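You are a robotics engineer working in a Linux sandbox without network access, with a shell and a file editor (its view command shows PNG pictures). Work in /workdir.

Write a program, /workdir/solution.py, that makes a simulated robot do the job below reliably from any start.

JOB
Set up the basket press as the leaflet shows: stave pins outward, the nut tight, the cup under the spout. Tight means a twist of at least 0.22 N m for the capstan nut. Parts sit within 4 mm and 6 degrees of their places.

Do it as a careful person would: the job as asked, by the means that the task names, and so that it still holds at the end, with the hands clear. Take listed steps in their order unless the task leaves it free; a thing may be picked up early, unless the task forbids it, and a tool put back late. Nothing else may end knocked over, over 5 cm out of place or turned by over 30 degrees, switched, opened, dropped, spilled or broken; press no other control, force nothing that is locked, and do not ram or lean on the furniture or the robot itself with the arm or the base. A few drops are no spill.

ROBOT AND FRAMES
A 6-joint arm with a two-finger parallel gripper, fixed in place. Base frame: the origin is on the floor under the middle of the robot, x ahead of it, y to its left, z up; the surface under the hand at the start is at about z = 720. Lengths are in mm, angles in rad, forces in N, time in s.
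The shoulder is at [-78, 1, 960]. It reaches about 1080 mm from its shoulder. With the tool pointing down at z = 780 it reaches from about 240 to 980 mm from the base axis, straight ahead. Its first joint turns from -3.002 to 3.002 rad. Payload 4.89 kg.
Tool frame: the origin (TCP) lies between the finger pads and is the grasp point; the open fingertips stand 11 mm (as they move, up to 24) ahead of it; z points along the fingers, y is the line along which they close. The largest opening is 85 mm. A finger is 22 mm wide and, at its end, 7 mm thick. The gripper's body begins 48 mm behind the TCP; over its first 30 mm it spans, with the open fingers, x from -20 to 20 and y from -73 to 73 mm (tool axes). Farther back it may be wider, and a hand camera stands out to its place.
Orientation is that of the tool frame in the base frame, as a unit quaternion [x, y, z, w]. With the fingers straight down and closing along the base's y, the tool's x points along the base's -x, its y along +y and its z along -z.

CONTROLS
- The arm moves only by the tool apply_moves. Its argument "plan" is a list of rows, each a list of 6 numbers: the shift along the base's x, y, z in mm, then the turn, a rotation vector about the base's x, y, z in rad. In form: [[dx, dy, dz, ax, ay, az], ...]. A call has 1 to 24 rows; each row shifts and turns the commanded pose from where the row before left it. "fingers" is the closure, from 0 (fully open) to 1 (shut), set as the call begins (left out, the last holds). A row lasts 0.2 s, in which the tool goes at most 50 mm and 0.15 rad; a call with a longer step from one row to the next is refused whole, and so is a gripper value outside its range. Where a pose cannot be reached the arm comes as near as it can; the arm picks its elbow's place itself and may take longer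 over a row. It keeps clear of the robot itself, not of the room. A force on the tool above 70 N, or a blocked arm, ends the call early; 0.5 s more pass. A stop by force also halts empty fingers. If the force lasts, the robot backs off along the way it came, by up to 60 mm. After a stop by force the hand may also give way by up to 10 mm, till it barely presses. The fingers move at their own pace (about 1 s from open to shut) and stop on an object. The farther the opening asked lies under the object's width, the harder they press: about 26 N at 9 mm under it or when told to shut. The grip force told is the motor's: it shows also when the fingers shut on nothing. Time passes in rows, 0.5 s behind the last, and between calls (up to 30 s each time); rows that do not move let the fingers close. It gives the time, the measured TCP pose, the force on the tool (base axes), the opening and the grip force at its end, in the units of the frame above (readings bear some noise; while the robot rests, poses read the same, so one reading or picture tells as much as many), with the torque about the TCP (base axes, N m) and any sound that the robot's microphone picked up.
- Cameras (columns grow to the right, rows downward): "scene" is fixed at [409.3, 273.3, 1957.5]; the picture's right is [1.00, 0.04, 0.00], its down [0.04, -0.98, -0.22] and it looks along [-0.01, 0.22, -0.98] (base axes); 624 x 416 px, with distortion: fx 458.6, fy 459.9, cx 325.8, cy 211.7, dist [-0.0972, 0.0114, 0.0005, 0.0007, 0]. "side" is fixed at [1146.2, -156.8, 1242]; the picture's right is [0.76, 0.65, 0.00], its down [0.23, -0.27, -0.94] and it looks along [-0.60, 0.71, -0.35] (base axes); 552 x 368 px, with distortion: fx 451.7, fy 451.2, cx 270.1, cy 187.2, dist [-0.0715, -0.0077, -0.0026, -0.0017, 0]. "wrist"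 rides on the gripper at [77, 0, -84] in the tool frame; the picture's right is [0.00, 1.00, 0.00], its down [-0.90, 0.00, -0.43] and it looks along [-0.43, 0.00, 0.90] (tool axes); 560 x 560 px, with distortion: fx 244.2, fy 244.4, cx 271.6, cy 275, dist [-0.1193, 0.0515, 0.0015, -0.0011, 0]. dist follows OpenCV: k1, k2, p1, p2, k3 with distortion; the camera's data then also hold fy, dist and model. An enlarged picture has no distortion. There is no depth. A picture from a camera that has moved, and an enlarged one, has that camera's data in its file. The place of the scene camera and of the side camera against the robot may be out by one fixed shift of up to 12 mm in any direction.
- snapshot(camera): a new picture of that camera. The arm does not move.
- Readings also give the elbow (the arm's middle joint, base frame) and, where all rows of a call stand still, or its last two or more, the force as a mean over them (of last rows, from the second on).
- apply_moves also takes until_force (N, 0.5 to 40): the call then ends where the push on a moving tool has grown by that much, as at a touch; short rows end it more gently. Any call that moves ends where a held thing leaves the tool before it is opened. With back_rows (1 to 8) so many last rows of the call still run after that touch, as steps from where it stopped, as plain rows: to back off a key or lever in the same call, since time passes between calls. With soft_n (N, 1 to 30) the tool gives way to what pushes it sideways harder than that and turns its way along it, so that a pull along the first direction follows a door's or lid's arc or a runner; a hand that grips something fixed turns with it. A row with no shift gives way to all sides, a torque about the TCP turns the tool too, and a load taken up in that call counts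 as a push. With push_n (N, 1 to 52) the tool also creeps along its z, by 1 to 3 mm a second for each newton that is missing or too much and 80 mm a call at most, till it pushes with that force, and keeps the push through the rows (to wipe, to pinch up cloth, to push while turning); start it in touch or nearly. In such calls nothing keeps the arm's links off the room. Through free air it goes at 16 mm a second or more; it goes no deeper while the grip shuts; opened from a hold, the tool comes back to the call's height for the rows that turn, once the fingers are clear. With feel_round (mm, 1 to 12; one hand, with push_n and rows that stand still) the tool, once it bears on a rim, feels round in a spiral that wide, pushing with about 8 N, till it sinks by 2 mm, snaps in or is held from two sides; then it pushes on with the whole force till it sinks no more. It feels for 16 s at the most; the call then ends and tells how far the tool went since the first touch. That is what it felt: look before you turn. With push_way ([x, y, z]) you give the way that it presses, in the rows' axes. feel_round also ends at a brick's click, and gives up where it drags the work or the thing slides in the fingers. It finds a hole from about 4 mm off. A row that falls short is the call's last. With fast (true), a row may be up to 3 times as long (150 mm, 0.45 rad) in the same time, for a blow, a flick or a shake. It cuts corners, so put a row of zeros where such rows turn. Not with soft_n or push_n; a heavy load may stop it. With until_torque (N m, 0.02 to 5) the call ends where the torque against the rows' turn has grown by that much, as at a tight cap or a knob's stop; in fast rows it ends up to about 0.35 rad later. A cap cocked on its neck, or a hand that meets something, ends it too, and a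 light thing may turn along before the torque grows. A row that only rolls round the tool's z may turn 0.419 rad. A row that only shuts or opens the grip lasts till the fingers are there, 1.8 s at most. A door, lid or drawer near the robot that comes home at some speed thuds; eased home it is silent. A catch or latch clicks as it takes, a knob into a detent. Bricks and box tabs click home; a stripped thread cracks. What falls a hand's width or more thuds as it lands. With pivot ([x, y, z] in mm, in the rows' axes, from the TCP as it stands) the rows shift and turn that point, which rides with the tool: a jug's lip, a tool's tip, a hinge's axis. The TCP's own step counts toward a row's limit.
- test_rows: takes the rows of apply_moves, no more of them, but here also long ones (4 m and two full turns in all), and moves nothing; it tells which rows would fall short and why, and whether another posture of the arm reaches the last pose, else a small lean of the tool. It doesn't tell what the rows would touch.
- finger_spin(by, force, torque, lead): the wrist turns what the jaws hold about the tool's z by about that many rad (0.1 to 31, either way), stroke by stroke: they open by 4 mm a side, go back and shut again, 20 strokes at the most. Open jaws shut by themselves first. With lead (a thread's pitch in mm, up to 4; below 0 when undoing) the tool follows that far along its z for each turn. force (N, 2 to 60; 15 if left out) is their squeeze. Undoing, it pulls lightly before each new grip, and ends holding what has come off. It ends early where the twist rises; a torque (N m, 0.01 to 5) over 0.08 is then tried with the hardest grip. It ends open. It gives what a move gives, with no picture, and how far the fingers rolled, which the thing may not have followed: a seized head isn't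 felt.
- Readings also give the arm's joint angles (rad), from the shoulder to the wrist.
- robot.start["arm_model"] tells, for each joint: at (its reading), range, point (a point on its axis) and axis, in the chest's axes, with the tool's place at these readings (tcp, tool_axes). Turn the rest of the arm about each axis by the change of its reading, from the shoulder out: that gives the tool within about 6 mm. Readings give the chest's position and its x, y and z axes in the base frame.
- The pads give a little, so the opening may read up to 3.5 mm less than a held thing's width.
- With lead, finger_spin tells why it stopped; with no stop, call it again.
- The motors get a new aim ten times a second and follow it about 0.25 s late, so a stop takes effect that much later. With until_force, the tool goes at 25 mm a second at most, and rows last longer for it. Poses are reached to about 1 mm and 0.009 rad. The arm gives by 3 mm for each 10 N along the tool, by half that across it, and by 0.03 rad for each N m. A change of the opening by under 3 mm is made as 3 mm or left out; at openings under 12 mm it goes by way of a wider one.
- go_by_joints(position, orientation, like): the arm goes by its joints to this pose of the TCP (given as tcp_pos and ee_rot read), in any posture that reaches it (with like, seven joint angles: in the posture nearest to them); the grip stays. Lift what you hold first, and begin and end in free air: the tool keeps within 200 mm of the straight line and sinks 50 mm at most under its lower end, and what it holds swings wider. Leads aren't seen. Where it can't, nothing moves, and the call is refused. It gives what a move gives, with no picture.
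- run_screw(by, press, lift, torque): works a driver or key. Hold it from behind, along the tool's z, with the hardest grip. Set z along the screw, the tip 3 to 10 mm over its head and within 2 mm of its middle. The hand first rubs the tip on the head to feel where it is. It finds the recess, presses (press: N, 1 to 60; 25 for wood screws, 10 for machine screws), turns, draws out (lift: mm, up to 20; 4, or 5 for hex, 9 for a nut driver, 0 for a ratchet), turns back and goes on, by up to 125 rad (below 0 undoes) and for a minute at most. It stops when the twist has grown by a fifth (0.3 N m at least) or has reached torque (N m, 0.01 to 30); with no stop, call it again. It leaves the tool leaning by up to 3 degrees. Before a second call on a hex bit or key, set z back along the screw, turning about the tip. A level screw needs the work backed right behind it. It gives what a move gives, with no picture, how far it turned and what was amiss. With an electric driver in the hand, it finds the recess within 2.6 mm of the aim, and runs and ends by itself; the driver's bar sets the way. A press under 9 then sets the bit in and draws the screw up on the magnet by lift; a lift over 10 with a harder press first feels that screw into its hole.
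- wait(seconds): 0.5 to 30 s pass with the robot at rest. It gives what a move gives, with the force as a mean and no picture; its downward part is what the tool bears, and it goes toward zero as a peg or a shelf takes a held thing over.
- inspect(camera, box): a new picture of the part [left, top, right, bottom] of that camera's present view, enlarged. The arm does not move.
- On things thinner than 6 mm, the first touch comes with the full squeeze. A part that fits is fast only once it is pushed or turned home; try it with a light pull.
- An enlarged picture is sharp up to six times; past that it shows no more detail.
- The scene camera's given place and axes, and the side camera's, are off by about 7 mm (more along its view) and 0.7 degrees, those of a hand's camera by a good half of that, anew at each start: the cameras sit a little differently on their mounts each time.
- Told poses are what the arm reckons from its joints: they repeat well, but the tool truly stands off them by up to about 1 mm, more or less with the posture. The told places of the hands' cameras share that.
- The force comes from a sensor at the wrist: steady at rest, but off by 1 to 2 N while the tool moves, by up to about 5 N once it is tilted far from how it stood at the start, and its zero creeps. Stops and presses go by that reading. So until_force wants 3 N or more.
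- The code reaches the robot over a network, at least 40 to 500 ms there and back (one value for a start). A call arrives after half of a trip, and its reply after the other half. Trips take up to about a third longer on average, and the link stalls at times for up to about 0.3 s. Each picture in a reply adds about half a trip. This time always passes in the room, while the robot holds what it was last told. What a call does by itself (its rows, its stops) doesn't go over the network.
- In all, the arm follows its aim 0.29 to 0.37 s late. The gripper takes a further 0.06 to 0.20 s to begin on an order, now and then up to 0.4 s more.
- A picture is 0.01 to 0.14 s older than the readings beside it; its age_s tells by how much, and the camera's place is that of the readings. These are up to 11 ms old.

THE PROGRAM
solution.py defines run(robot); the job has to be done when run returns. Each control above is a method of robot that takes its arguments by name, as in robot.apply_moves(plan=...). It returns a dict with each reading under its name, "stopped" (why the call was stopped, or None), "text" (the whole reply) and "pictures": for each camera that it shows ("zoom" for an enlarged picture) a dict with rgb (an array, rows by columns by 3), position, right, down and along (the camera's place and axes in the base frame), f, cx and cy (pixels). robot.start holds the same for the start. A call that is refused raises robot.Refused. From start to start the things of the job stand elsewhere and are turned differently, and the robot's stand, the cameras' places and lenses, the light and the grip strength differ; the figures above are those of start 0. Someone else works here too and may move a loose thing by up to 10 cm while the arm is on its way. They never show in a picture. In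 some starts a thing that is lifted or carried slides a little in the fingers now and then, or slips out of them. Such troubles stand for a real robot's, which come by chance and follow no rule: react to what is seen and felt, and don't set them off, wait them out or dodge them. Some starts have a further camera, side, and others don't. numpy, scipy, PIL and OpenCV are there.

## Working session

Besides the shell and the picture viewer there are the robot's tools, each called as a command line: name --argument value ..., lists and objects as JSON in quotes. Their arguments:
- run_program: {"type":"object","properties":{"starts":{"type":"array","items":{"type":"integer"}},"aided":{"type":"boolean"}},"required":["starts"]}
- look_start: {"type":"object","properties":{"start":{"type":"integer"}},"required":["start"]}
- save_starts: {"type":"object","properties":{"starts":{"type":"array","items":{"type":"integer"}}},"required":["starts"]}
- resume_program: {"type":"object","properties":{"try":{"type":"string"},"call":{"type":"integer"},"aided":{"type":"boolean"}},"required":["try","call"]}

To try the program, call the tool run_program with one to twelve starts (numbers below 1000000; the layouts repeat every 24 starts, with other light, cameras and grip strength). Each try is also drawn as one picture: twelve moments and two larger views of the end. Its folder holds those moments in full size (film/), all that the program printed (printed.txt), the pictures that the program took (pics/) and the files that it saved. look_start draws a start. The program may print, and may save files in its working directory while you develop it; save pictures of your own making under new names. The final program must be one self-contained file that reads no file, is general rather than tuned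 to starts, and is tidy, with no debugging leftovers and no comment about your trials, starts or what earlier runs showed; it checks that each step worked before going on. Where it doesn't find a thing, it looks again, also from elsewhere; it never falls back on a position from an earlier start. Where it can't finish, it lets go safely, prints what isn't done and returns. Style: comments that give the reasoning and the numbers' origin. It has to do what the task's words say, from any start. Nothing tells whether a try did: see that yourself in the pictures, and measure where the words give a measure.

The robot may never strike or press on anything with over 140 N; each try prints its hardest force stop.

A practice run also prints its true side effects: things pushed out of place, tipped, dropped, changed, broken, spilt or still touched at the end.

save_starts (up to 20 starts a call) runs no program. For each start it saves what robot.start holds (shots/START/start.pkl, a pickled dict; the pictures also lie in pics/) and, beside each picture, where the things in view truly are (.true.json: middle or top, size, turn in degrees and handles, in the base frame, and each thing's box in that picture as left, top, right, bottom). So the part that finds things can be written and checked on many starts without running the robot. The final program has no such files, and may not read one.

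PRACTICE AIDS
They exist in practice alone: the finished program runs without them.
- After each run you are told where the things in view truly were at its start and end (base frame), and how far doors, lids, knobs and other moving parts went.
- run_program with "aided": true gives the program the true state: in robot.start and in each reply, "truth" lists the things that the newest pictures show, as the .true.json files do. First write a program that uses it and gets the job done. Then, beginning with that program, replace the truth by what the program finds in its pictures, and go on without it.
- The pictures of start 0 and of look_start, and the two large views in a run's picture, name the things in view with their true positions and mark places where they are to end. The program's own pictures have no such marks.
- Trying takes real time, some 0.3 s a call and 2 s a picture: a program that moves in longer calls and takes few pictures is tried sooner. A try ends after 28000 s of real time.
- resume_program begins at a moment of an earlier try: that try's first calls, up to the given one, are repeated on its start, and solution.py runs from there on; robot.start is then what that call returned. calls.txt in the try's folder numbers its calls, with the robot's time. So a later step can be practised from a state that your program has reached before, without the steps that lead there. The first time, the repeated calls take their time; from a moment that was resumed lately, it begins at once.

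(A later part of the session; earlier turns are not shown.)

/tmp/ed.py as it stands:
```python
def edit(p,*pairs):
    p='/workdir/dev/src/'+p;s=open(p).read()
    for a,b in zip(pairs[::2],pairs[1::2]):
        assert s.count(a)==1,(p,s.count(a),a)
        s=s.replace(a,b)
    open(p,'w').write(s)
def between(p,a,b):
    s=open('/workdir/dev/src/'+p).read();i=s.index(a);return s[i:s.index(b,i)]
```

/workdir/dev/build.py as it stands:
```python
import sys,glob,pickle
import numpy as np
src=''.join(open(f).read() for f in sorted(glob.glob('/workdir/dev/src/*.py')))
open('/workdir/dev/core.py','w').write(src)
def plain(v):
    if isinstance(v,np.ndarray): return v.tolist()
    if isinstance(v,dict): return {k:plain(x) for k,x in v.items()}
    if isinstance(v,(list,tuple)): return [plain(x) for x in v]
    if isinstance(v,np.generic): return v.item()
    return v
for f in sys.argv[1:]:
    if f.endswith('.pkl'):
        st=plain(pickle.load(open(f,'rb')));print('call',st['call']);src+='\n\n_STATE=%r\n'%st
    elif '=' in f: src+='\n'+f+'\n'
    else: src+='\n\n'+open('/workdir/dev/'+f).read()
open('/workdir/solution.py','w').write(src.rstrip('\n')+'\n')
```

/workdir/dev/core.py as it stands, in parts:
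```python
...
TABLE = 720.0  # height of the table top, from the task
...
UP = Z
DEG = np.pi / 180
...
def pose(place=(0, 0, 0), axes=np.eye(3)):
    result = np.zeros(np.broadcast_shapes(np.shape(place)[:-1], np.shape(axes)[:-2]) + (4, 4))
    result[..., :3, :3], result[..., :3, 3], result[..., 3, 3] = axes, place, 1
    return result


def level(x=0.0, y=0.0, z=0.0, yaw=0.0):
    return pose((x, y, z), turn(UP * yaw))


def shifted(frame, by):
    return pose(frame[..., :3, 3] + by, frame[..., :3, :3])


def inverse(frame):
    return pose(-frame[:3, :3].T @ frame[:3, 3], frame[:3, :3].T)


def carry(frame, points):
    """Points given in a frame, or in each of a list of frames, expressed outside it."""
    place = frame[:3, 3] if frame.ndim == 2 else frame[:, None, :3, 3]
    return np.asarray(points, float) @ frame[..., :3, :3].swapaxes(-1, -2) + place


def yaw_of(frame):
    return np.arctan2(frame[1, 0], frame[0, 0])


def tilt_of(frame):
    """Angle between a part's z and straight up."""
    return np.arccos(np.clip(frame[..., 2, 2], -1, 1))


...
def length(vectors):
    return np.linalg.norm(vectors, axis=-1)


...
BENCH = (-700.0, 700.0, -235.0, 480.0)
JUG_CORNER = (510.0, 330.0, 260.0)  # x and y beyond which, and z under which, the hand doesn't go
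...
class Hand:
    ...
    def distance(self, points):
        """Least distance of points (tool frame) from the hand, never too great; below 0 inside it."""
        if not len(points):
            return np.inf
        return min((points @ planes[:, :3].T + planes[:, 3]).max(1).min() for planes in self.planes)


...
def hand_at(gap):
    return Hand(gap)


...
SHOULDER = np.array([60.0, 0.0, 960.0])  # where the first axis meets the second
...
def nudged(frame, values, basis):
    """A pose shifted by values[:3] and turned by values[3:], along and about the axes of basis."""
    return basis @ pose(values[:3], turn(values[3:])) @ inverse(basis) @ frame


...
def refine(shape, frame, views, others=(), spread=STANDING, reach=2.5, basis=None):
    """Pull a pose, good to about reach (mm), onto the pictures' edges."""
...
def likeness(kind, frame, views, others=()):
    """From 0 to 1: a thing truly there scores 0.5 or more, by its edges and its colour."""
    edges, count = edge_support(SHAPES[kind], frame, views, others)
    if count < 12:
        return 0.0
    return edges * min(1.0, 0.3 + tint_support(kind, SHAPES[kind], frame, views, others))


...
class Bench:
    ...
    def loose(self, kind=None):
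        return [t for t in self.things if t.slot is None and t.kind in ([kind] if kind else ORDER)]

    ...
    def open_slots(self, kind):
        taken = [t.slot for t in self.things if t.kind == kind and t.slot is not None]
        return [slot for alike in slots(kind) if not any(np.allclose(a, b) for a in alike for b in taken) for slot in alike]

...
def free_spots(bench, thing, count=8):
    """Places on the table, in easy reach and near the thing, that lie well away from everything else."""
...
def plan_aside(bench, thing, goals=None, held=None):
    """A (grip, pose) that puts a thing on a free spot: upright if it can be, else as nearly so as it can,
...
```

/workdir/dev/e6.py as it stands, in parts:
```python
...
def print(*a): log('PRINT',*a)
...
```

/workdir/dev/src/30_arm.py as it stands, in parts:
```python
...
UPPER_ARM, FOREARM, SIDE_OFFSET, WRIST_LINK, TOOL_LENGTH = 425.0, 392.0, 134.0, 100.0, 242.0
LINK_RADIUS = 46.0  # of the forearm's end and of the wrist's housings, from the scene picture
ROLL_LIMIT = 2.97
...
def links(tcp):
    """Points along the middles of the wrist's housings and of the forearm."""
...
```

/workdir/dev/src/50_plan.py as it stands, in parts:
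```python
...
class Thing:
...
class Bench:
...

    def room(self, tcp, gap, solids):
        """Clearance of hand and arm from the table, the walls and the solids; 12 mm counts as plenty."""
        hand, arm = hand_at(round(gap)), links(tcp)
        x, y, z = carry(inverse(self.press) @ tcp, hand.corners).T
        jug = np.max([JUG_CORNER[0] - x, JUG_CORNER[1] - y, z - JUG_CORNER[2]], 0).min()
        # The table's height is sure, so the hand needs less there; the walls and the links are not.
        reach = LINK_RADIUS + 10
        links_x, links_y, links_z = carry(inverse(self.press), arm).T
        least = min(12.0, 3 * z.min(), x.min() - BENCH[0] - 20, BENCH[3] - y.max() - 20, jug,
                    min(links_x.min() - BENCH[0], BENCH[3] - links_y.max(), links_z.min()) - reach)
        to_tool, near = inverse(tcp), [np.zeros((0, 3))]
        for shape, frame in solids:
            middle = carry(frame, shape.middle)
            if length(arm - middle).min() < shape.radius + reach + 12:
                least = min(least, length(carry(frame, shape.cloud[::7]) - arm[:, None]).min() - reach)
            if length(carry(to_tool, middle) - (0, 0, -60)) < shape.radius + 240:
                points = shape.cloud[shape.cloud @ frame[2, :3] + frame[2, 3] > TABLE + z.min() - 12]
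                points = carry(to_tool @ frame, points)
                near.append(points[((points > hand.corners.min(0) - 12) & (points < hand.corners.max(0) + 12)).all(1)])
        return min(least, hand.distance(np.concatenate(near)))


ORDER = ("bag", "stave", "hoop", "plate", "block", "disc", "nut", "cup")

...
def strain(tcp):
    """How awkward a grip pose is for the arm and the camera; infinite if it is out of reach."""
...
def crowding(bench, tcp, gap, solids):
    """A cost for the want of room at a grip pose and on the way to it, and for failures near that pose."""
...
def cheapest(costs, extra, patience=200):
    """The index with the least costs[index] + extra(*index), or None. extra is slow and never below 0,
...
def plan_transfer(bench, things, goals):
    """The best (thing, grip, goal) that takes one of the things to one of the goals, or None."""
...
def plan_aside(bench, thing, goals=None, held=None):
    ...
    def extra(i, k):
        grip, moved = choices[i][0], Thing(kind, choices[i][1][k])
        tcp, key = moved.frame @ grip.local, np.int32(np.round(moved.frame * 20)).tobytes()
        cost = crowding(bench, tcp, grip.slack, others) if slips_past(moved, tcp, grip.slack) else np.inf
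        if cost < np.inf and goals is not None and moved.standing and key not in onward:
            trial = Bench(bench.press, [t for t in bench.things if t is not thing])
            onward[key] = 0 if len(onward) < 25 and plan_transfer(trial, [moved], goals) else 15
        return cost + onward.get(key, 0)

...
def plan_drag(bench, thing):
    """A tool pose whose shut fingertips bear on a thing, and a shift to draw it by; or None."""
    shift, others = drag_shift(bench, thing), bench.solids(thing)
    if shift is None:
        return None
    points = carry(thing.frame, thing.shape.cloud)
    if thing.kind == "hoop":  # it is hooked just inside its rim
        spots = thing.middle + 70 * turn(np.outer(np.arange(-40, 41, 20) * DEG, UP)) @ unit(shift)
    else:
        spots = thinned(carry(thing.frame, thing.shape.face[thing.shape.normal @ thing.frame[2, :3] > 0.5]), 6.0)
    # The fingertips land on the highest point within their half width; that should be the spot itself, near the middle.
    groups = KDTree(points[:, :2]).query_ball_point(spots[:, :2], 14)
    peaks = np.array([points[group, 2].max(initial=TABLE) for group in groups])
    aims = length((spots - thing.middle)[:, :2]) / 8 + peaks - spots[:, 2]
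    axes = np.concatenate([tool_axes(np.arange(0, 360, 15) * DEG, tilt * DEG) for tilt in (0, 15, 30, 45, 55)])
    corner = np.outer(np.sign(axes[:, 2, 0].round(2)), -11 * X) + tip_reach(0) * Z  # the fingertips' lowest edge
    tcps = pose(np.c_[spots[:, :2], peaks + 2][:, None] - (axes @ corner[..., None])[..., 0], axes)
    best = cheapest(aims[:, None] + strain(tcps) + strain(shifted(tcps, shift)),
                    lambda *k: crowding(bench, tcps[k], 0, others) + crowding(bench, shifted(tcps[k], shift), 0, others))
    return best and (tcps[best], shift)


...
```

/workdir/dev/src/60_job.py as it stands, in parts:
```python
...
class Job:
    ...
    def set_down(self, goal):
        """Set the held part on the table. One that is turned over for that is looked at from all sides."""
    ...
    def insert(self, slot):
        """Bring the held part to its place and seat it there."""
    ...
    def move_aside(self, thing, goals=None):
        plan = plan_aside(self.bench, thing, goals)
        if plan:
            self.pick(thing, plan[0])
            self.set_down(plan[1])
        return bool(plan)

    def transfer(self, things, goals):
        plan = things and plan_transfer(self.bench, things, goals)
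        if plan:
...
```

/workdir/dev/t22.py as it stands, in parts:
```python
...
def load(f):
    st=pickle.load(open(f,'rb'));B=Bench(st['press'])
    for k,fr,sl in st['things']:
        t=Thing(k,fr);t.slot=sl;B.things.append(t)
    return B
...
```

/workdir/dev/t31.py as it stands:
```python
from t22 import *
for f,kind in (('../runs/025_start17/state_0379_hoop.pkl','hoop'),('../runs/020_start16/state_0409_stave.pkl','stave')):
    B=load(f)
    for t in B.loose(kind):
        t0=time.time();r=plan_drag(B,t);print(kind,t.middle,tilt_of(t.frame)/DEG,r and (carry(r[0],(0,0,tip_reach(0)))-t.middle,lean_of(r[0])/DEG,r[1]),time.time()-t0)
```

```bash
cd /workdir; cat dev/src/47_hunt.py; cut -c1-200 runs/029_start17/log.txt | sed -n 1,45p
```

```text
class Hunt:
    """Seeks a part that may lie anyhow. Many poses are drawn where the pictures show its colour
    and nothing known accounts for it; each then climbs towards a better fit, and the best stay."""

    SHRINK = 2  # the pictures are read at half their size, about 1.2 mm a pixel

    def __init__(self, kind, views, solids, seed=0):
        self.kind, self.shape, self.views = kind, SHAPES[kind], views
        self.chance = np.random.default_rng(seed)
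        self.depths, self.colours = zip(*(self._evidence(view, solids) for view in views))
        self.grains = [self._strange_edges(view, solids, depth) for view, depth in zip(views, self.depths)]

    def _evidence(self, view, solids):
        """How far each pixel sees before it meets something known, and what it says for the kind:
        from -1 for another colour to 1 for its own colour where that is not to be expected."""
        size = view.size // self.SHRINK
        match = cv2.resize(tint_match(view.hue, self.kind), size, interpolation=cv2.INTER_AREA)
        expected = cv2.resize(tint_match(view.hue, "table"), size, interpolation=cv2.INTER_AREA)
        depth = np.full_like(match, 1e4)
        clouds = [carry(frame, shape.cloud) for shape, frame in solids] + [carry(view.tcp, hand_at(round(view.gap)).skin)]
        for points in clouds:
            ranges = carry(inverse(view.camera), points)[:, 2]
            pixels = np.int32(view.project(points) / self.SHRINK)
            keep = (ranges > 20) & ((pixels >= 0) & (pixels < size)).all(1)
            if keep.any():
                own = np.full_like(depth, 1e4)
                np.minimum.at(own, (pixels[keep, 1], pixels[keep, 0]), ranges[keep])
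                spot = np.ones((2 * int(view.focal[0] / self.SHRINK * 3 / np.median(ranges[keep]) + 0.5) + 1,) * 2)
                own = cv2.erode(own, spot)
                # A known thing's colour is judged from its pixels some way round.
                shown = np.float32(own < depth)
                usual = cv2.blur(match * shown, (75, 75)) / (cv2.blur(shown, (75, 75)) + 1e-6)
                expected, depth = np.where(shown > 0, np.minimum(1, 1.5 * usual), expected), np.minimum(depth, own)
        return depth, (match * (2 - expected) - 1) * (self.kind in TINTS)

    def _strange_edges(self, view, solids, depth):
        """A view's edges, less those of the known things."""
        strange = np.ones(view.grain.shape[:2], np.float32)
        for shape, frame in solids:
            outline = Outline(view, shape, frame)
            if len(outline.points):
                seen = carry(inverse(view.camera) @ frame, outline.points)
                shown = seen[:, 2] < View.read(depth, view.project(carry(frame, outline.points)) / self.SHRINK) + 15
                ends = outline.points[shown, None] + outline.tangents[shown, None] * [[-2.5], [2.5]]
                cv2.polylines(strange, list(np.int32(view.project(carry(frame, ends)).round())), False, 0, 3)
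        return cv2.resize(view.grain * strange[..., None], depth.shape[::-1], interpolation=cv2.INTER_AREA)

    def _maps(self, blur):
        return [np.dstack([depth, cv2.GaussianBlur(colour, (0, 0), blur / 2), blur ** 0.7 * cv2.GaussianBlur(grain, (0, 0), blur)])
                for depth, colour, grain in zip(self.depths, self.colours, self.grains)]

    def _read(self, view, image, seen):
        """An image's values at points in the camera's frame; 0 where something known hides them."""
        flat = seen[..., :2] / np.maximum(seen[..., 2:], 1)
        values = View.read(image, (flat * np.float32(view.focal) + np.float32(view.centre - 0.5)) / self.SHRINK)
        return values[..., 1:] * (seen[..., 2:] < values[..., :1] - 1)

    def score(self, frames, maps, count):
        """How well each pose fits, judged by a count of the points on its faces and edges."""
        if len(frames) > 30000:
            return np.concatenate([self.score(half, maps, count) for half in np.array_split(frames, 2)])
        shape = self.shape
        faces = self.chance.permutation(len(shape.face))[:count]
        edges = self.chance.permutation(np.flatnonzero(shape.crease))[:count]
        face, normal, edge, tangent, beside = (np.float32(v) for v in (
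            shape.face[faces], shape.normal[faces], shape.edge[edges], shape.tangent[edges], shape.beside[edges]))
        area, lines = np.zeros((2, len(frames)))
        for view, image in zip(self.views, maps):
            to_camera = np.float32(inverse(view.camera) @ frames)
            axes, place = to_camera[:, :3, :3].swapaxes(1, 2), to_camera[:, None, :3, 3]
            sight = -unit(np.float32(shape.middle) + (axes * place).sum(2))  # towards the camera, in the part's frame
            area += (self._read(view, image, face @ axes + place)[..., 0] * np.maximum(0, sight @ normal.T)).mean(1)
            seen, along = edge @ axes + place, tangent @ axes
            x, y = (along[..., k] - seen[..., k] / np.maximum(seen[..., 2], 1) * along[..., 2] for k in (0, 1))
            values = self._read(view, image, seen)
            support = (values[..., 1] * (y * y - x * x) - values[..., 2] * 2 * x * y) / (np.hypot(x, y) + 0.05)
            lines += (support * (np.maximum(sight @ beside[:, 0].T, sight @ beside[:, 1].T) > 0)).mean(1)
        return (2 * area + lines) / len(maps)

    def _on_table(self, frames):
        return shifted(frames, np.outer(np.maximum(0, TABLE - (frames[:, 2, :3] @ self.shape.hull.T).min(1) - frames[:, 2, 3]), UP))

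    def draw(self, point, reach, count):
        """Poses that have a point of an edge where the views agree on an edge and on the colour."""
        steps = np.arange(-reach, reach, 3.0)
        cells = np.stack(np.meshgrid(point[0] + steps, point[1] + steps, TABLE + np.arange(6, SPINDLE_TOP, 4.0)), -1)
        cells, votes = cells.reshape(len(steps), -1, 3), 0
        for view, image in zip(self.views, self._maps(1.0)):
            values = self._read(view, image, np.float32(carry(inverse(view.camera), cells)))
            votes += np.minimum(values[..., 0] + 0.6, 1) * np.minimum(length(values[..., 1:]) + 0.1, 0.6)
        odds = np.float64(np.maximum(votes.ravel(), 0)) ** 5 + 1e-9
        cells = cells.reshape(-1, 3)[self.chance.choice(len(odds), count, p=odds / odds.sum())]
        # A third are turned anyhow, a third as they would rest on the table, a third stand nearly upright.
        axes = Rotation.random(count, self.chance).as_matrix()
        spins = turn(np.outer(self.chance.uniform(0, 2 * np.pi, count // 3), UP))
        axes[1::3] = spins @ self.chance.choice([facing_down(way) for way in [-Z, *RESTS[self.kind]]], count // 3)
        axes[2::3] = spins @ turn(self.chance.normal(0, 0.2, (count // 3, 3)))
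        edges = self.chance.choice(self.shape.edge[self.shape.crease], count)
        return self._on_table(pose(cells - (axes @ edges[..., None])[..., 0], axes))

    def best(self, point, reach):
        """The few poses that fit best within a reach of a point."""
        frames, middle = self.draw(point, reach, 30000 * round(1 + (self.shape.radius / 60) ** 3)), self.shape.middle
        for keep, stride, blur, count in ((1500, 9, 4, 24), (500, 6, 3, 32), (200, 4, 2.2, 40), (80, 2.5, 1.5, 60), (30, 1.5, 1, 90)):
            maps = self._maps(blur)
            frames = frames[np.argsort(-self.score(frames, maps, count))]
            frames = self.distinct(frames, stride)[:keep]
            for _ in range(3):
                tries = 6 + 600 // keep
                jumps = self.chance.normal(0, stride / 2, (2, tries, len(frames), 3)) * (np.arange(tries) > 0)[:, None, None]
                axes = frames[:, :3, :3] @ turn((jumps[0] / self.shape.arms).reshape(-1, 3)).reshape(tries, -1, 3, 3)
                tried = self._on_table(pose(carry(frames, [middle])[:, 0] + jumps[1] - axes @ middle, axes).reshape(-1, 4, 4))
                scores = self.score(tried, maps, count).reshape(tries, -1)
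                frames = tried.reshape(tries, -1, 4, 4)[scores.argmax(0), np.arange(len(frames))]
        return self.distinct(frames[np.argsort(-scores.max(0))], 8.0)[:3]

    def distinct(self, frames, apart):
        """Of poses that fill much the same space, the first."""
        spread = frames[:, :3, :3] @ np.diag(self.shape.face.std(0)) @ frames[:, :3, :3].swapaxes(1, 2)
        marks = np.c_[carry(frames, [self.shape.middle])[:, 0], spread[:, [0, 1, 2, 0, 0, 1], [0, 1, 2, 1, 2, 2]]]
        return frames[np.sort(np.unique(np.round(marks / apart), axis=0, return_index=True)[1])]


def flip(axis, height, angle=np.pi):
    return level(z=height) @ pose(axes=turn(axis * angle)) @ level(z=-height)


# Turns that leave a part's bulk much where it was; only its small features tell them apart.
FLIPS = {"stave": [flip(X, 49), flip(Y, 49), flip(Z, 49)], "plate": [flip(Y, 6)], "block": [flip(X, 15.1, np.pi / 2)],
         "disc": [flip(X, 3.5)], "nut": [flip(X, 17), flip(X, 13.5), flip(X, 17, np.pi / 2), flip(X, 17, -np.pi / 2)],
         "cup": [flip(X, 21)]}


def sunk(shape, frame, solids):
    """How deep a shape lies in the table or in other solids."""
    points = carry(frame, shape.edge)
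    depth = TABLE - points[:, 2].min()
    for other, place in solids:
        if length(carry(place, other.middle) - carry(frame, shape.middle)) < other.radius + shape.radius:
            local = carry(inverse(place), points)
            apart, nearest = KDTree(other.face).query(local, 3)
            under = ((other.face[nearest] - local[:, None]) * other.normal[nearest]).sum(2).min(1)
            depth = max(depth, np.sort(np.where(under > apart[:, 0] - 2.5, under, 0))[-3])
    return depth


def unlikely(kind, frame, solids):
    """What speaks against a pose, on the scale of a likeness: that a known thing of the kind is there
    already, that it lies in something solid, or that it rests on nothing."""
    shape, points = SHAPES[kind], carry(frame, SHAPES[kind].edge)
    if any(other is shape and length(carry(place, shape.middle) - carry(frame, shape.middle)) < 8 for other, place in solids):
        return 1.0
    afloat = points[:, 2].min() - TABLE
    for other, place in solids:
        near = length(carry(place, other.middle) - carry(frame, shape.middle)) < other.radius + shape.radius
        if near and other is not SHAPES["leaflet"]:  # which is too steep to lie on
            afloat = min(afloat, KDTree(carry(place, other.cloud)).query(points)[0].min())
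    if kind == "stave":  # the racks have slots for it, which their shape leaves out
        solids = [solid for solid in solids if solid[0] is not SHAPES["rack"]]
    return 0.06 * max(0, sunk(shape, frame, solids) - 1) + np.clip(0.02 * (afloat - 5), 0, 0.5)


def seek(kind, views, solids, point, reach, seed, guesses=()):
    """The likeliest pose of a part that may lie anyhow, or near one of the guesses, and its likeness."""
    shape, found = SHAPES[kind], []
    hunted = Hunt(kind, views, solids, seed).best(point, reach)
    for frame in [*guesses, *(guess @ change for guess in hunted for change in [np.eye(4), *FLIPS.get(kind, [])])]:
        frame = refine(shape, frame, views, solids, FREE, 3.5)
        if kind == "hoop":
            frame = on_lugs(frame, views, solids, 90)
        frame = refine(shape, frame, views, solids, FREE, 2.0)
        score = likeness(kind, frame, views, solids) - unlikely(kind, frame, solids)
        found.append((score + (0.5 * pin_evidence(frame, views, solids) if kind == "stave" else 0), score, frame))
    _, score, frame = max(found, key=lambda entry: entry[0])
    if kind in ("bag", "hoop", "block") and tilt_of(frame) > np.pi / 2:  # these are the same either way up
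        frame = frame @ flip(Y, shape.middle[2])
    if tilt_of(frame) < 3 * DEG and abs(frame[2, 3] - TABLE) < 3:
        frame = refine(shape, level(*frame[:2, 3], TABLE, yaw_of(frame)), views, solids)
    return frame, score


[   0] STEP hoop call 380 t 670.6 MB 97
[   4]      rows t=675 7 0 {} -> [508.96  -5.12 155.4 ] F [1.2 1.4 1.4] T [-0.14, 0.22, -0.15] gap 0.0 
[  20] DRAG hoop True
[  20] REVIEW [535.65  27.05   9.1 ] call 387
[  41]    seek hoop [506.18  10.07  12.31] tilt 4 score 0.67 v001
[  41] STEP hoop call 401 t 702.7 MB 370
[  45] PICK hoop [506.18  10.07  12.31] tilt 4 lean 29 pad [-35.9   68.18  17.2 ] w 2.5 18.5 call 401
[  60]      rows t=728 3 0 {} -> [509.02 -66.28  37.5 ] F [1.91 1.32 1.84] T [-0.08, 0.15, -0.28] gap 2.5 
[  64]   SETDOWN [395.  65.  -0.] tilt 0 call 408
[  70]    SWUNG? [-4.17 -2.43  1.55  2.05 -3.36 -0.04] 0.32 0.34 v002
[  70]    load ok [ 0.21 -0.44  0.63 -0.4  -0.23 -0.03] sup 0.27 v003
[  76]    lower 17.8 F [1.5 1.4 0.1]
[  79]      rows t=740 13 None {'until_force': 4} -> [332.96  17.46  38.3 ] F [1.2 1.4 2.4] T [-0.04, 0.09, -0.17] gap 2.0 stopped in row 7: touch
[  79]    lower 8.9 F [1.2 1.4 2.4]
[  83]    fit hoop moved [ 0.16  1.2   0.   -0.    0.    2.35] score 0.75 v004
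[  83] STEP hoop call 417 t 745.0 MB 370
[  85] PICK hoop [393.8   64.84   9.1 ] tilt 0 lean 0 pad [-38.5   66.68  15.  ] w 2.5 18.5 call 417
[  90]    fit hoop moved [ 0.22 -0.56  0.   -0.   -0.   -0.15] score 0.69 v005
[  97]      rows t=760 3 0 {} -> [342.51   8.34  29.7 ] F [0.31 0.06 0.96] T [-0.05, 0.06, -0.06] gap 2.8 
[ 100]   SETDOWN [395.  65.  -0.] tilt 0 call 425
[ 104]    load SLID [-0.31  0.47 -1.45  0.94  0.54 -0.02] sup 0.85 v006
[ 109]    lower 17.4 F [ 0.5  0.3 -1.7]
[ 113]      rows t=771 13 None {'until_force': 4} -> [341.45  10.1   29.8 ] F [ 0.6  0.5 -1.1] T [-0.06, 0.25, 0.0] gap 2.8 stopped in row 12: touch
[ 113]    lower 0.3 F [ 0.6  0.5 -1.1]
[ 117]    fit hoop moved [ 1.19 -1.05  0.   -0.    0.    1.41] score 0.73 v007
[ 117] STEP hoop call 433 t 776.1 MB 370
[ 119] PICK hoop [395.7   66.42   9.1 ] tilt 0 lean 0 pad [-38.5   66.68  15.  ] w 2.5 18.5 call 433
[ 123]    fit hoop moved [ 0.14  0.66 -0.    0.   -0.   -0.56] score 0.70 v008
[ 130]      rows t=790 3 0 {} -> [341.02  11.23  30.6 ] F [0.1  0.15 0.98] T [-0.07, -0.01, -0.08] gap 2.5 
[ 133]   SETDOWN [395.  65.  -0.] tilt 0 call 441
[ 137]    load SLID [ 1.9   1.2   0.13  0.88  0.96 -0.07] sup 0.85 v009
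[ 141]    lower 18.0 F [ 0.5  0.4 -1.8]
[ 145]      rows t=802 14 None {'until_force': 4} -> [342.01   9.11  30.6 ] F [ 0.4  0.3 -1.4] T [-0.07, 0.2, 0.01] gap 2.8 stopped in row 12: touch
[ 145]    lower 1.8 F [ 0.4  0.3 -1.4]
[ 149]    fit hoop moved [-0.01 -1.45  0.   -0.    0.    2.22] score 0.72 v010
[ 149] STEP hoop call 449 t 806.2 MB 370
[ 152] PICK hoop [396.41  65.37   9.1 ] tilt 0 lean 0 pad [-38.5   66.68  15.  ] w 2.5 18.5 call 449
[ 156]    fit hoop moved [ 0.27  0.55  0.    0.   -0.   -0.44] score 0.72 v011
[ 163]      rows t=821 3 0 {} -> [343.5    9.75  29.2 ] F [0.62 0.1  0.74] T [-0.08, 0.17, -0.06] gap 2.5 
[ 166]   SETDOWN [395.  65.  -0.] tilt 0 call 457
[ 170]    load SLID [ 1.33  0.99 -0.84  0.54  0.32  1.23] sup 0.86 v012
[ 175]    lower 17.8 F [ 0.7  0.4 -1.5]
[ 178]      rows t=832 13 None {'until_force': 4} -> [340.17  10.39  29.3 ] F [ 0.6  0.5 -1.4] T [-0.04, 0.23, 0.01] gap 2.5 stopped in row 12: touch
[ 178]    lower 0.0 F [ 0.6  0.5 -1.4]
[ 182]    fit hoop moved [ 0.32 -0.73  0.   -0.    0.    0.86] score 0.73 v013
```

```bash
cd /workdir/dev; cat > t33.py <<'E'
from t22 import *
import core
B=load('../runs/029_start17/state_0417_hoop.pkl');t=B.loose('hoop')[0];goals=[B.press@s for s in B.open_slots('hoop')]
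P=inverse(B.press)
print((P@t.frame)[:3,3],yaw_of(P@t.frame)/DEG)
o=core.plan_transfer
def pt(b,th,g):
    t0=time.time();r=o(b,th,g);print('  onward',(P@th[0].frame)[:3,3],round(yaw_of(P@th[0].frame)/DEG),bool(r),'%.2f'%(time.time()-t0));return r
core.plan_transfer=pt
print('direct',pt(B,[t],goals))
sp=free_spots(B,t);print(carry(P,sp),length(np.array(sp)[:,:2]-SHOULDER[:2]))
t0=time.time();g,f=plan_aside(B,t,goals);print(time.time()-t0,g.local[:3,3],g.width,(P@f)[:3,3],yaw_of(P@f)/DEG)
E
python3 build.py >/dev/null; python3 t33.py
```

```text
[393.8   64.84   0.  ] 107.3459772106859
  onward [393.8   64.84   0.  ] 107 False 0.35
direct None
[[ 395.   65.   -0.]
 [ 335.   80.    0.]
 [ 455.   95.   -0.]
 [ 380.    5.   -0.]
 [-550.   80.    0.]
 [-250.  260.    0.]
 [-265.  320.    0.]
 [ 395.  125.   -0.]] [ 968.85  934.62 1034.    918.97  682.11  833.06  891.39 1009.1 ]
  onward [395.  65.  -0.] 105 True 0.09
  onward [395.  65.  -0.] 85 True 0.10
  onward [395.  65.  -0.] 125 False 0.03
  onward [335.  80.   0.] 65 True 0.08
  onward [335.  80.   0.] 85 True 0.08
  onward [395.  65.  -0.] 65 True 0.07
  onward [335.  80.   0.] 105 True 0.07
  onward [395.  65.  -0.] 145 False 0.03
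  onward [335.  80.   0.] 125 False 0.03
  onward [335.  80.   0.] 145 False 0.03
  onward [335.  80.   0.] 165 True 0.09
  onward [335.  80.   0.] 45 True 0.06
2.3140017986297607 [-38.5   66.68  29.56] 2.5 [395.  65.  -0.] 104.9939621433849
```

```bash
cd /workdir/dev; cat /tmp/ed.py; cat t21.py; cat > /tmp/p1.py <<'E'
import sys;sys.path.insert(0,'/tmp')
from ed import *
edit('50_plan.py','''            onward[key] = 0 if len(onward) < 25 and plan_transfer(trial, [moved], goals) else 15
''','''            # It may land a little askew, so it has to go on from 8 degrees either way.
            askew = (Thing(kind, nudged(moved.frame, (0, 0, 0, 0, 0, a), pose(moved.middle))) for a in (-0.14, 0.14))
            onward[key] = 0 if len(onward) < 40 and all(plan_transfer(trial, [t], goals) for t in askew) else 15
''','''    best = cheapest(aims[:, None] + strain(tcps) + strain(shifted(tcps, shift)),
                    lambda *k: crowding(bench, tcps[k], 0, others) + crowding(bench, shifted(tcps[k], shift), 0, others))
''','''
    def extra(*k):
        ends = (tcps[k], shifted(tcps[k], shift))
        # Should the thing roll out from under them, the fingertips sink to the table.
        sunken = shifted(ends[1], (TABLE + 2 - peaks[k[0]]) * UP)
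        if bench.link_room(sunken, others) < 0:
            return np.inf
        return sum(crowding(bench, end, 0, others) for end in ends)

    best = cheapest(aims[:, None] + strain(tcps) + strain(shifted(tcps, shift)), extra)
''')
edit('50_plan.py',between('50_plan.py','    def room(self, tcp, gap, solids):','ORDER = ("bag"'),'''    def link_room(self, tcp, solids):
        """Clearance of the arm's links from the table, the walls and the solids, up to 12 mm."""
        arm, reach = links(tcp), LINK_RADIUS + 10
        x, y, z = carry(inverse(self.press), arm).T
        least = min(reach + 12, x.min() - BENCH[0], BENCH[3] - y.max(), z.min())
        for shape, frame in solids:
            if length(arm - carry(frame, shape.middle)).min() < shape.radius + least:
                least = min(least, length(carry(frame, np.r_[shape.hull, shape.cloud[::7]]) - arm[:, None]).min())
        return least - reach

    def room(self, tcp, gap, solids):
        """Clearance of hand and arm from the table, the walls and the solids; 12 mm counts as plenty."""
        hand = hand_at(round(gap))
        x, y, z = carry(inverse(self.press) @ tcp, hand.corners).T
        jug = np.max([JUG_CORNER[0] - x, JUG_CORNER[1] - y, z - JUG_CORNER[2]], 0).min()
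        # The table's height is sure, so the hand needs less room there than at the walls.
        least = min(self.link_room(tcp, solids), 3 * z.min(), x.min() - BENCH[0] - 20, BENCH[3] - y.max() - 20, jug)
        to_tool, near = inverse(tcp), [np.zeros((0, 3))]
        for shape, frame in solids:
            if length(carry(to_tool @ frame, shape.middle) - (0, 0, -60)) < shape.radius + 240:
                points = shape.cloud[shape.cloud @ frame[2, :3] + frame[2, 3] > TABLE + z.min() - 12]
                points = carry(to_tool @ frame, points)
                near.append(points[((points > hand.corners.min(0) - 12) & (points < hand.corners.max(0) + 12)).all(1)])
        return min(least, hand.distance(np.concatenate(near)))


''')
edit('30_arm.py',"LINK_RADIUS = 46.0  # of the forearm's end and of the wrist's housings, from the scene picture","LINK_RADIUS = 56.0  # takes in the forearm's end and the wrist's housings, with their corners")
edit('60_job.py','''            self.set_down(plan[1])
        return bool(plan)

    def transfer''','''            self.set_down(plan[1])
            self.bench.failures.append(plan[1] @ plan[0].local)  # if it has to be moved again, then to another place
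        return bool(plan)

    def transfer''')
E
cd src; python3 /tmp/p1.py; cd ..; python3 build.py; grep -n "def room" -B12 -A18 src/50_plan.py | head -60
```

```text
def edit(p,*pairs):
    p='/workdir/dev/src/'+p;s=open(p).read()
    for a,b in zip(pairs[::2],pairs[1::2]):
        assert s.count(a)==1,(p,s.count(a),a)
        s=s.replace(a,b)
    open(p,'w').write(s)
def between(p,a,b):
    s=open('/workdir/dev/src/'+p).read();i=s.index(a);return s[i:s.index(b,i)]
from sv import *
import core,inspect
src=inspect.getsource(Terrain.route).replace("        return list(tcps) if reachable(tcps).all() else None","""        r=reachable(tcps)
        if not r.all():
            b,bend,roll=joints(tcps);i=np.flatnonzero(~r)
            print('  bad',len(i),'of',len(r),'idx',i[0],i[-1],'bend0',(bend[i]==0).sum(),'roll',np.abs(roll[i]).max().round(2),'rolls',roll[[0,-1]],'z',(tcps[i,2,3]-TABLE).min().round(),(tcps[i,2,3]-TABLE).max().round(),'at',carry(inverse(self.press),tcps[i[len(i)//2],:3,3]).round(),'start',carry(inverse(self.press),start[:3,3]).round(),'lean',(lean_of(tcps[[0,-1]])/DEG).round(),'r',length(tcps[i[len(i)//2],:2,3]-SHOULDER[:2]).round())
        return list(tcps) if reachable(tcps).all() else None""")
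import textwrap
exec(textwrap.dedent(src),core.__dict__);Terrain.route=core.route
exec(open('t8.py').read().split('\n',1)[1])
52-        return all(length(point - t.middle) > 20 for t in self.things)
53-
54-    def link_room(self, tcp, solids):
55-        """Clearance of the arm's links from the table, the walls and the solids, up to 12 mm."""
56-        arm, reach = links(tcp), LINK_RADIUS + 10
57-        x, y, z = carry(inverse(self.press), arm).T
58-        least = min(reach + 12, x.min() - BENCH[0], BENCH[3] - y.max(), z.min())
59-        for shape, frame in solids:
60-            if length(arm - carry(frame, shape.middle)).min() < shape.radius + least:
61-                least = min(least, length(carry(frame, np.r_[shape.hull, shape.cloud[::7]]) - arm[:, None]).min())
62-        return least - reach
63-
64:    def room(self, tcp, gap, solids):
65-        """Clearance of hand and arm from the table, the walls and the solids; 12 mm counts as plenty."""
66-        hand = hand_at(round(gap))
67-        x, y, z = carry(inverse(self.press) @ tcp, hand.corners).T
68-        jug = np.max([JUG_CORNER[0] - x, JUG_CORNER[1] - y, z - JUG_CORNER[2]], 0).min()
69-        # The table's height is sure, so the hand needs less room there than at the walls.
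70-        least = min(self.link_room(tcp, solids), 3 * z.min(), x.min() - BENCH[0] - 20, BENCH[3] - y.max() - 20, jug)
71-        to_tool, near = inverse(tcp), [np.zeros((0, 3))]
72-        for shape, frame in solids:
73-            if length(carry(to_tool @ frame, shape.middle) - (0, 0, -60)) < shape.radius + 240:
74-                points = shape.cloud[shape.cloud @ frame[2, :3] + frame[2, 3] > TABLE + z.min() - 12]
75-                points = carry(to_tool @ frame, points)
76-                near.append(points[((points > hand.corners.min(0) - 12) & (points < hand.corners.max(0) + 12)).all(1)])
77-        return min(least, hand.distance(np.concatenate(near)))
78-
79-
80-ORDER = ("bag", "stave", "hoop", "plate", "block", "disc", "nut", "cup")
81-
82-# Where the pads may meet a part, 10 mm up from their ends: the point between them, the line they
```

```bash
cd /workdir/dev; cat t8.py t20.py; (time python3 t21.py 0 1 2 3 4 5 6 > /tmp/a.txt 2>&1) 2>&1 | grep real & (time python3 t21.py 7 8 9 10 16 17 > /tmp/b.txt 2>&1) 2>&1 | grep real; wait; cut -c1-250 /tmp/a.txt /tmp/b.txt; python3 t33.py | tail -3; python3 t31.py | cut -c1-200
```

```text
from sv import *
import time
GT=pickle.load(open('gt.pkl','rb'))
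DRAW='-d' in sys.argv
for s in [int(a) for a in sys.argv[1:] if a.isdigit()]:
    P,V=load(s)
    B=Bench(P);B.things=[Thing(k,T) for k,T in GT[s]]+[Thing('rack',P@level(-280,y)) for y in (-20.3,84.7)]
    out=[];t00=time.time();im=mosaic(P,[v for t,v in V if t=='survey']) if DRAW else None
    def route(t,gr,g,tag):
        t0=time.time()
        held=inverse(gr.local)
        part=carry(held,np.r_[t.shape.hull,thinned(t.shape.cloud,8.0)])
        w=Terrain(B,t).route(shifted(t.frame@gr.local,8*UP),g@gr.local,part,hand_at(round(gr.width)).skin)
        if w is None: out.append('%s NOROUTE'%tag);return
        w=np.array(w);m=carry(w,[carry(held,t.shape.middle)])[:,0];low=carry(w,part)[...,2].min(1)-TABLE
        if DRAW:
            print(tag,'rows',len(paced(list(w),25)),'low max %.0f mean %.0f'%(low.max(),low.mean()),'lean %.0f %.0f'%(lean_of(w[0])/DEG,lean_of(w[-1])/DEG),'%.1fs'%(time.time()-t0))
            for q,l in zip(carry(inverse(P),m),low): cv2.circle(im,(int(q[0]+800)//2,int(480-q[1])//2),1,(255,int(255-min(255,l*1.5)),0),-1)
    for kind in ORDER:
        free=list(slots(kind))
        while free:
            t0=time.time();goals=[P@T for sl in free for T in sl]
            r=plan_transfer(B,B.loose(kind),goals)
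            if time.time()-t0>8: out.append('%s slow %.0f'%(kind,time.time()-t0))
            if r is None:
                for t in B.loose(kind):
                    r=plan_aside(B,t,goals)
                    if r: out.append('%s aside(r%d tilt%d w%d %.0fs)'%(kind,length(t.middle[:2]-SHOULDER[:2]),lean_of(t.frame@r[0].local)/DEG,r[0].width,time.time()-t0));route(t,r[0],shifted(r[1],20*UP),kind);t.frame=r[1];break
                if r: continue
                t=B.loose(kind)[0];g=goals[0];out.append('%s STUCK r=%d %s %.0fs'%(kind,length(t.middle[:2]-SHOULDER[:2]),carry(inverse(P),t.middle).round(),time.time()-t0))
            else:
                t,gr,g=r
                o,h=ENTRIES[kind][:2]
                route(t,gr,shifted(g,o*unit((carry(g,t.shape.middle)-P[:3,3])*(1,1,0))+h*UP),kind)
            t.frame=g;t.slot=1;free=[sl for sl in free if not any(np.allclose(P@T,g) for T in sl)]
    print(s,out,'%.0fs'%(time.time()-t00),flush=True)
    if DRAW: sheet([cv2.resize(im,None,fx=1.5,fy=1.5)],'/tmp/a.png',1)
from sv import *
import time
GT=pickle.load(open('gt.pkl','rb'));s=int(sys.argv[1])
P,V=load(s)
def roll(shape,d):
    arms=shape.hull-shape.face.mean(0)
    for _ in range(600):
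        c=arms[(arms@d).argmax()];d=unit(d-0.008*unit(c-d*(c@d)))
    return d
for kind in ORDER:
  w,dp,c=landings(kind);print(kind,len(w),'upright',(c<15).sum(),'max tilt to upright %.0f'%(np.arccos(-w[c<15,2]).max()/DEG),'com',SHAPES[kind].face.mean(0))
  for way in (RESTS[kind][:2] if kind=='cup' else RESTS[kind]+([Z] if kind=='stave' else [])+([X] if kind=='block' else [])):
    B=Bench(P);B.things=[Thing(k,T) for k,T in GT[s] if k not in ORDER or ORDER.index(k)>ORDER.index(kind)]
    B.things+=[Thing('rack',P@level(-280,y)) for y in (-20.3,84.7)]
    t=Thing(kind,P@level(100,150,0));sp=free_spots(B,t,1)
    t.frame=on_spots(t.shape,facing_down(way),sp)[int(sys.argv[2])];B.things.append(t);out=[];t0=time.time()
    goals=[B.press@s_ for a in slots(t.kind) for s_ in a]
    for n in range(4):
        r=plan_aside(B,t,goals)
        if not r: out.append('NONE');break
        d=-r[1][2,:3];e=roll(t.shape,d);rise=carry(r[1],t.shape.hull)[:,2].min()-TABLE
        out.append('%.0f->%.0f cant %.0f tilt %.0f->%.0f w%.0f rise %.0f'%(lean_of(t.frame@r[0].local)/DEG,lean_of(r[1]@r[0].local)/DEG,np.arcsin((r[1]@r[0].local)[2,1])/DEG,tilt_of(r[1])/DEG,np.arccos(-e[2])/DEG,r[0].width,rise))
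        if e[2]<-.99 or (kind in('bag','block') and e[2]>.99): break
        f=pose(r[1][:3,3],facing_down(r[1][:3,:3]@e)@r[1][:3,:3]);t.frame=shifted(f,(TABLE-carry(f,t.shape.hull)[:,2].min())*UP)
    print('  ',np.round(way,1),out,'%.0fs'%(time.time()-t0),flush=True)
real	3m35.341s
real	4m28.827s
0 ['stave aside(r854 tilt0 w34 1s)'] 40s
1 ['bag aside(r725 tilt22 w42 21s)', 'bag aside(r590 tilt0 w45 10s)', 'stave aside(r972 tilt22 w34 1s)'] 63s
2 ['stave aside(r956 tilt15 w34 1s)'] 29s
3 [] 30s
4 ['stave aside(r839 tilt0 w10 1s)'] 33s
5 ['stave aside(r462 tilt0 w10 1s)'] 34s
6 ['hoop aside(r939 tilt0 w2 6s)'] 38s
7 ['stave aside(r921 tilt7 w34 1s)', 'stave aside(r1045 tilt45 w34 1s)'] 36s
8 [] 32s
9 [] 34s
10 [] 34s
16 ['stave aside(r907 tilt7 w34 1s)', 'hoop aside(r1051 tilt29 w2 2s)', 'block slow 16'] 43s
17 ['hoop aside(r1053 tilt30 w2 1s)'] 36s
  onward [335.  80.   0.] 37 True 0.06
  onward [335.  80.   0.] 53 True 0.08
3.212113618850708 [-38.5   66.68  29.56] 2.5 [395.  65.  -0.] 84.99396214338492
hoop [1128.37 -213.73  729.1 ] 0.0 (array([-59.73,   9.69,  15.9 ]), np.float64(29.99999999999999), array([-58.89,  34.  ,   0.  ])) 0.19328522682189941
stave [803.76 434.58 729.75] 89.67224557952783 (array([-5.44,  9.42, 20.04]), np.float64(29.99999999999999), array([ 0., 40.,  0.])) 2.3679397106170654
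```

```bash
cd /workdir/dev; cat > /tmp/p1.py <<'E'
import sys;sys.path.insert(0,'/tmp')
from ed import *
edit('47_hunt.py','''    if tilt_of(frame) < 3 * DEG and abs(frame[2, 3] - TABLE) < 3:
        frame = refine(shape, level(*frame[:2, 3], TABLE, yaw_of(frame)), views, solids)
''','''    askew = max(tilt_of(frame) / DEG, abs(frame[2, 3] - TABLE))
    if askew < 7:  # it may well stand flat on the table
        flat = refine(shape, level(*frame[:2, 3], TABLE, yaw_of(frame)), views, solids)
        if askew < 3 or likeness(kind, flat, views, solids) > score - 0.05:
            frame = flat
''')
E
cd src; python3 /tmp/p1.py; cd ..; python3 build.py hooks.py e6.py; python3 lint.py core.py | grep -v "unused local" | cut -c1-150; cat sumlog.sh
```

```text
unused globals ['ALONG_X', 'NUT_ARM']
no attr self.__dict__ 528
unused methods []
long lines [1039, 1071, 1094, 1102, 1141, 1271, 1501, 1529, 1675, 1678, 1718, 1793, 1964, 2177, 2218]
#!/bin/bash
for d in "$@"; do echo "== $d"; grep -a "PRINT\|REVIEW\|SEARCH\|GAVE\|DONE\|FINAL\|DRAG\|NOROUTE\|Error\|seek\|doubted\|SETDOWN\|SLID\|SWUNG\|SHORT\|found" $d/log.txt | cut -c1-${W:-170} | head -${N:-30}; grep -a twist $d/log.txt | tail -2 | tr '\n' ' '; echo; done
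```

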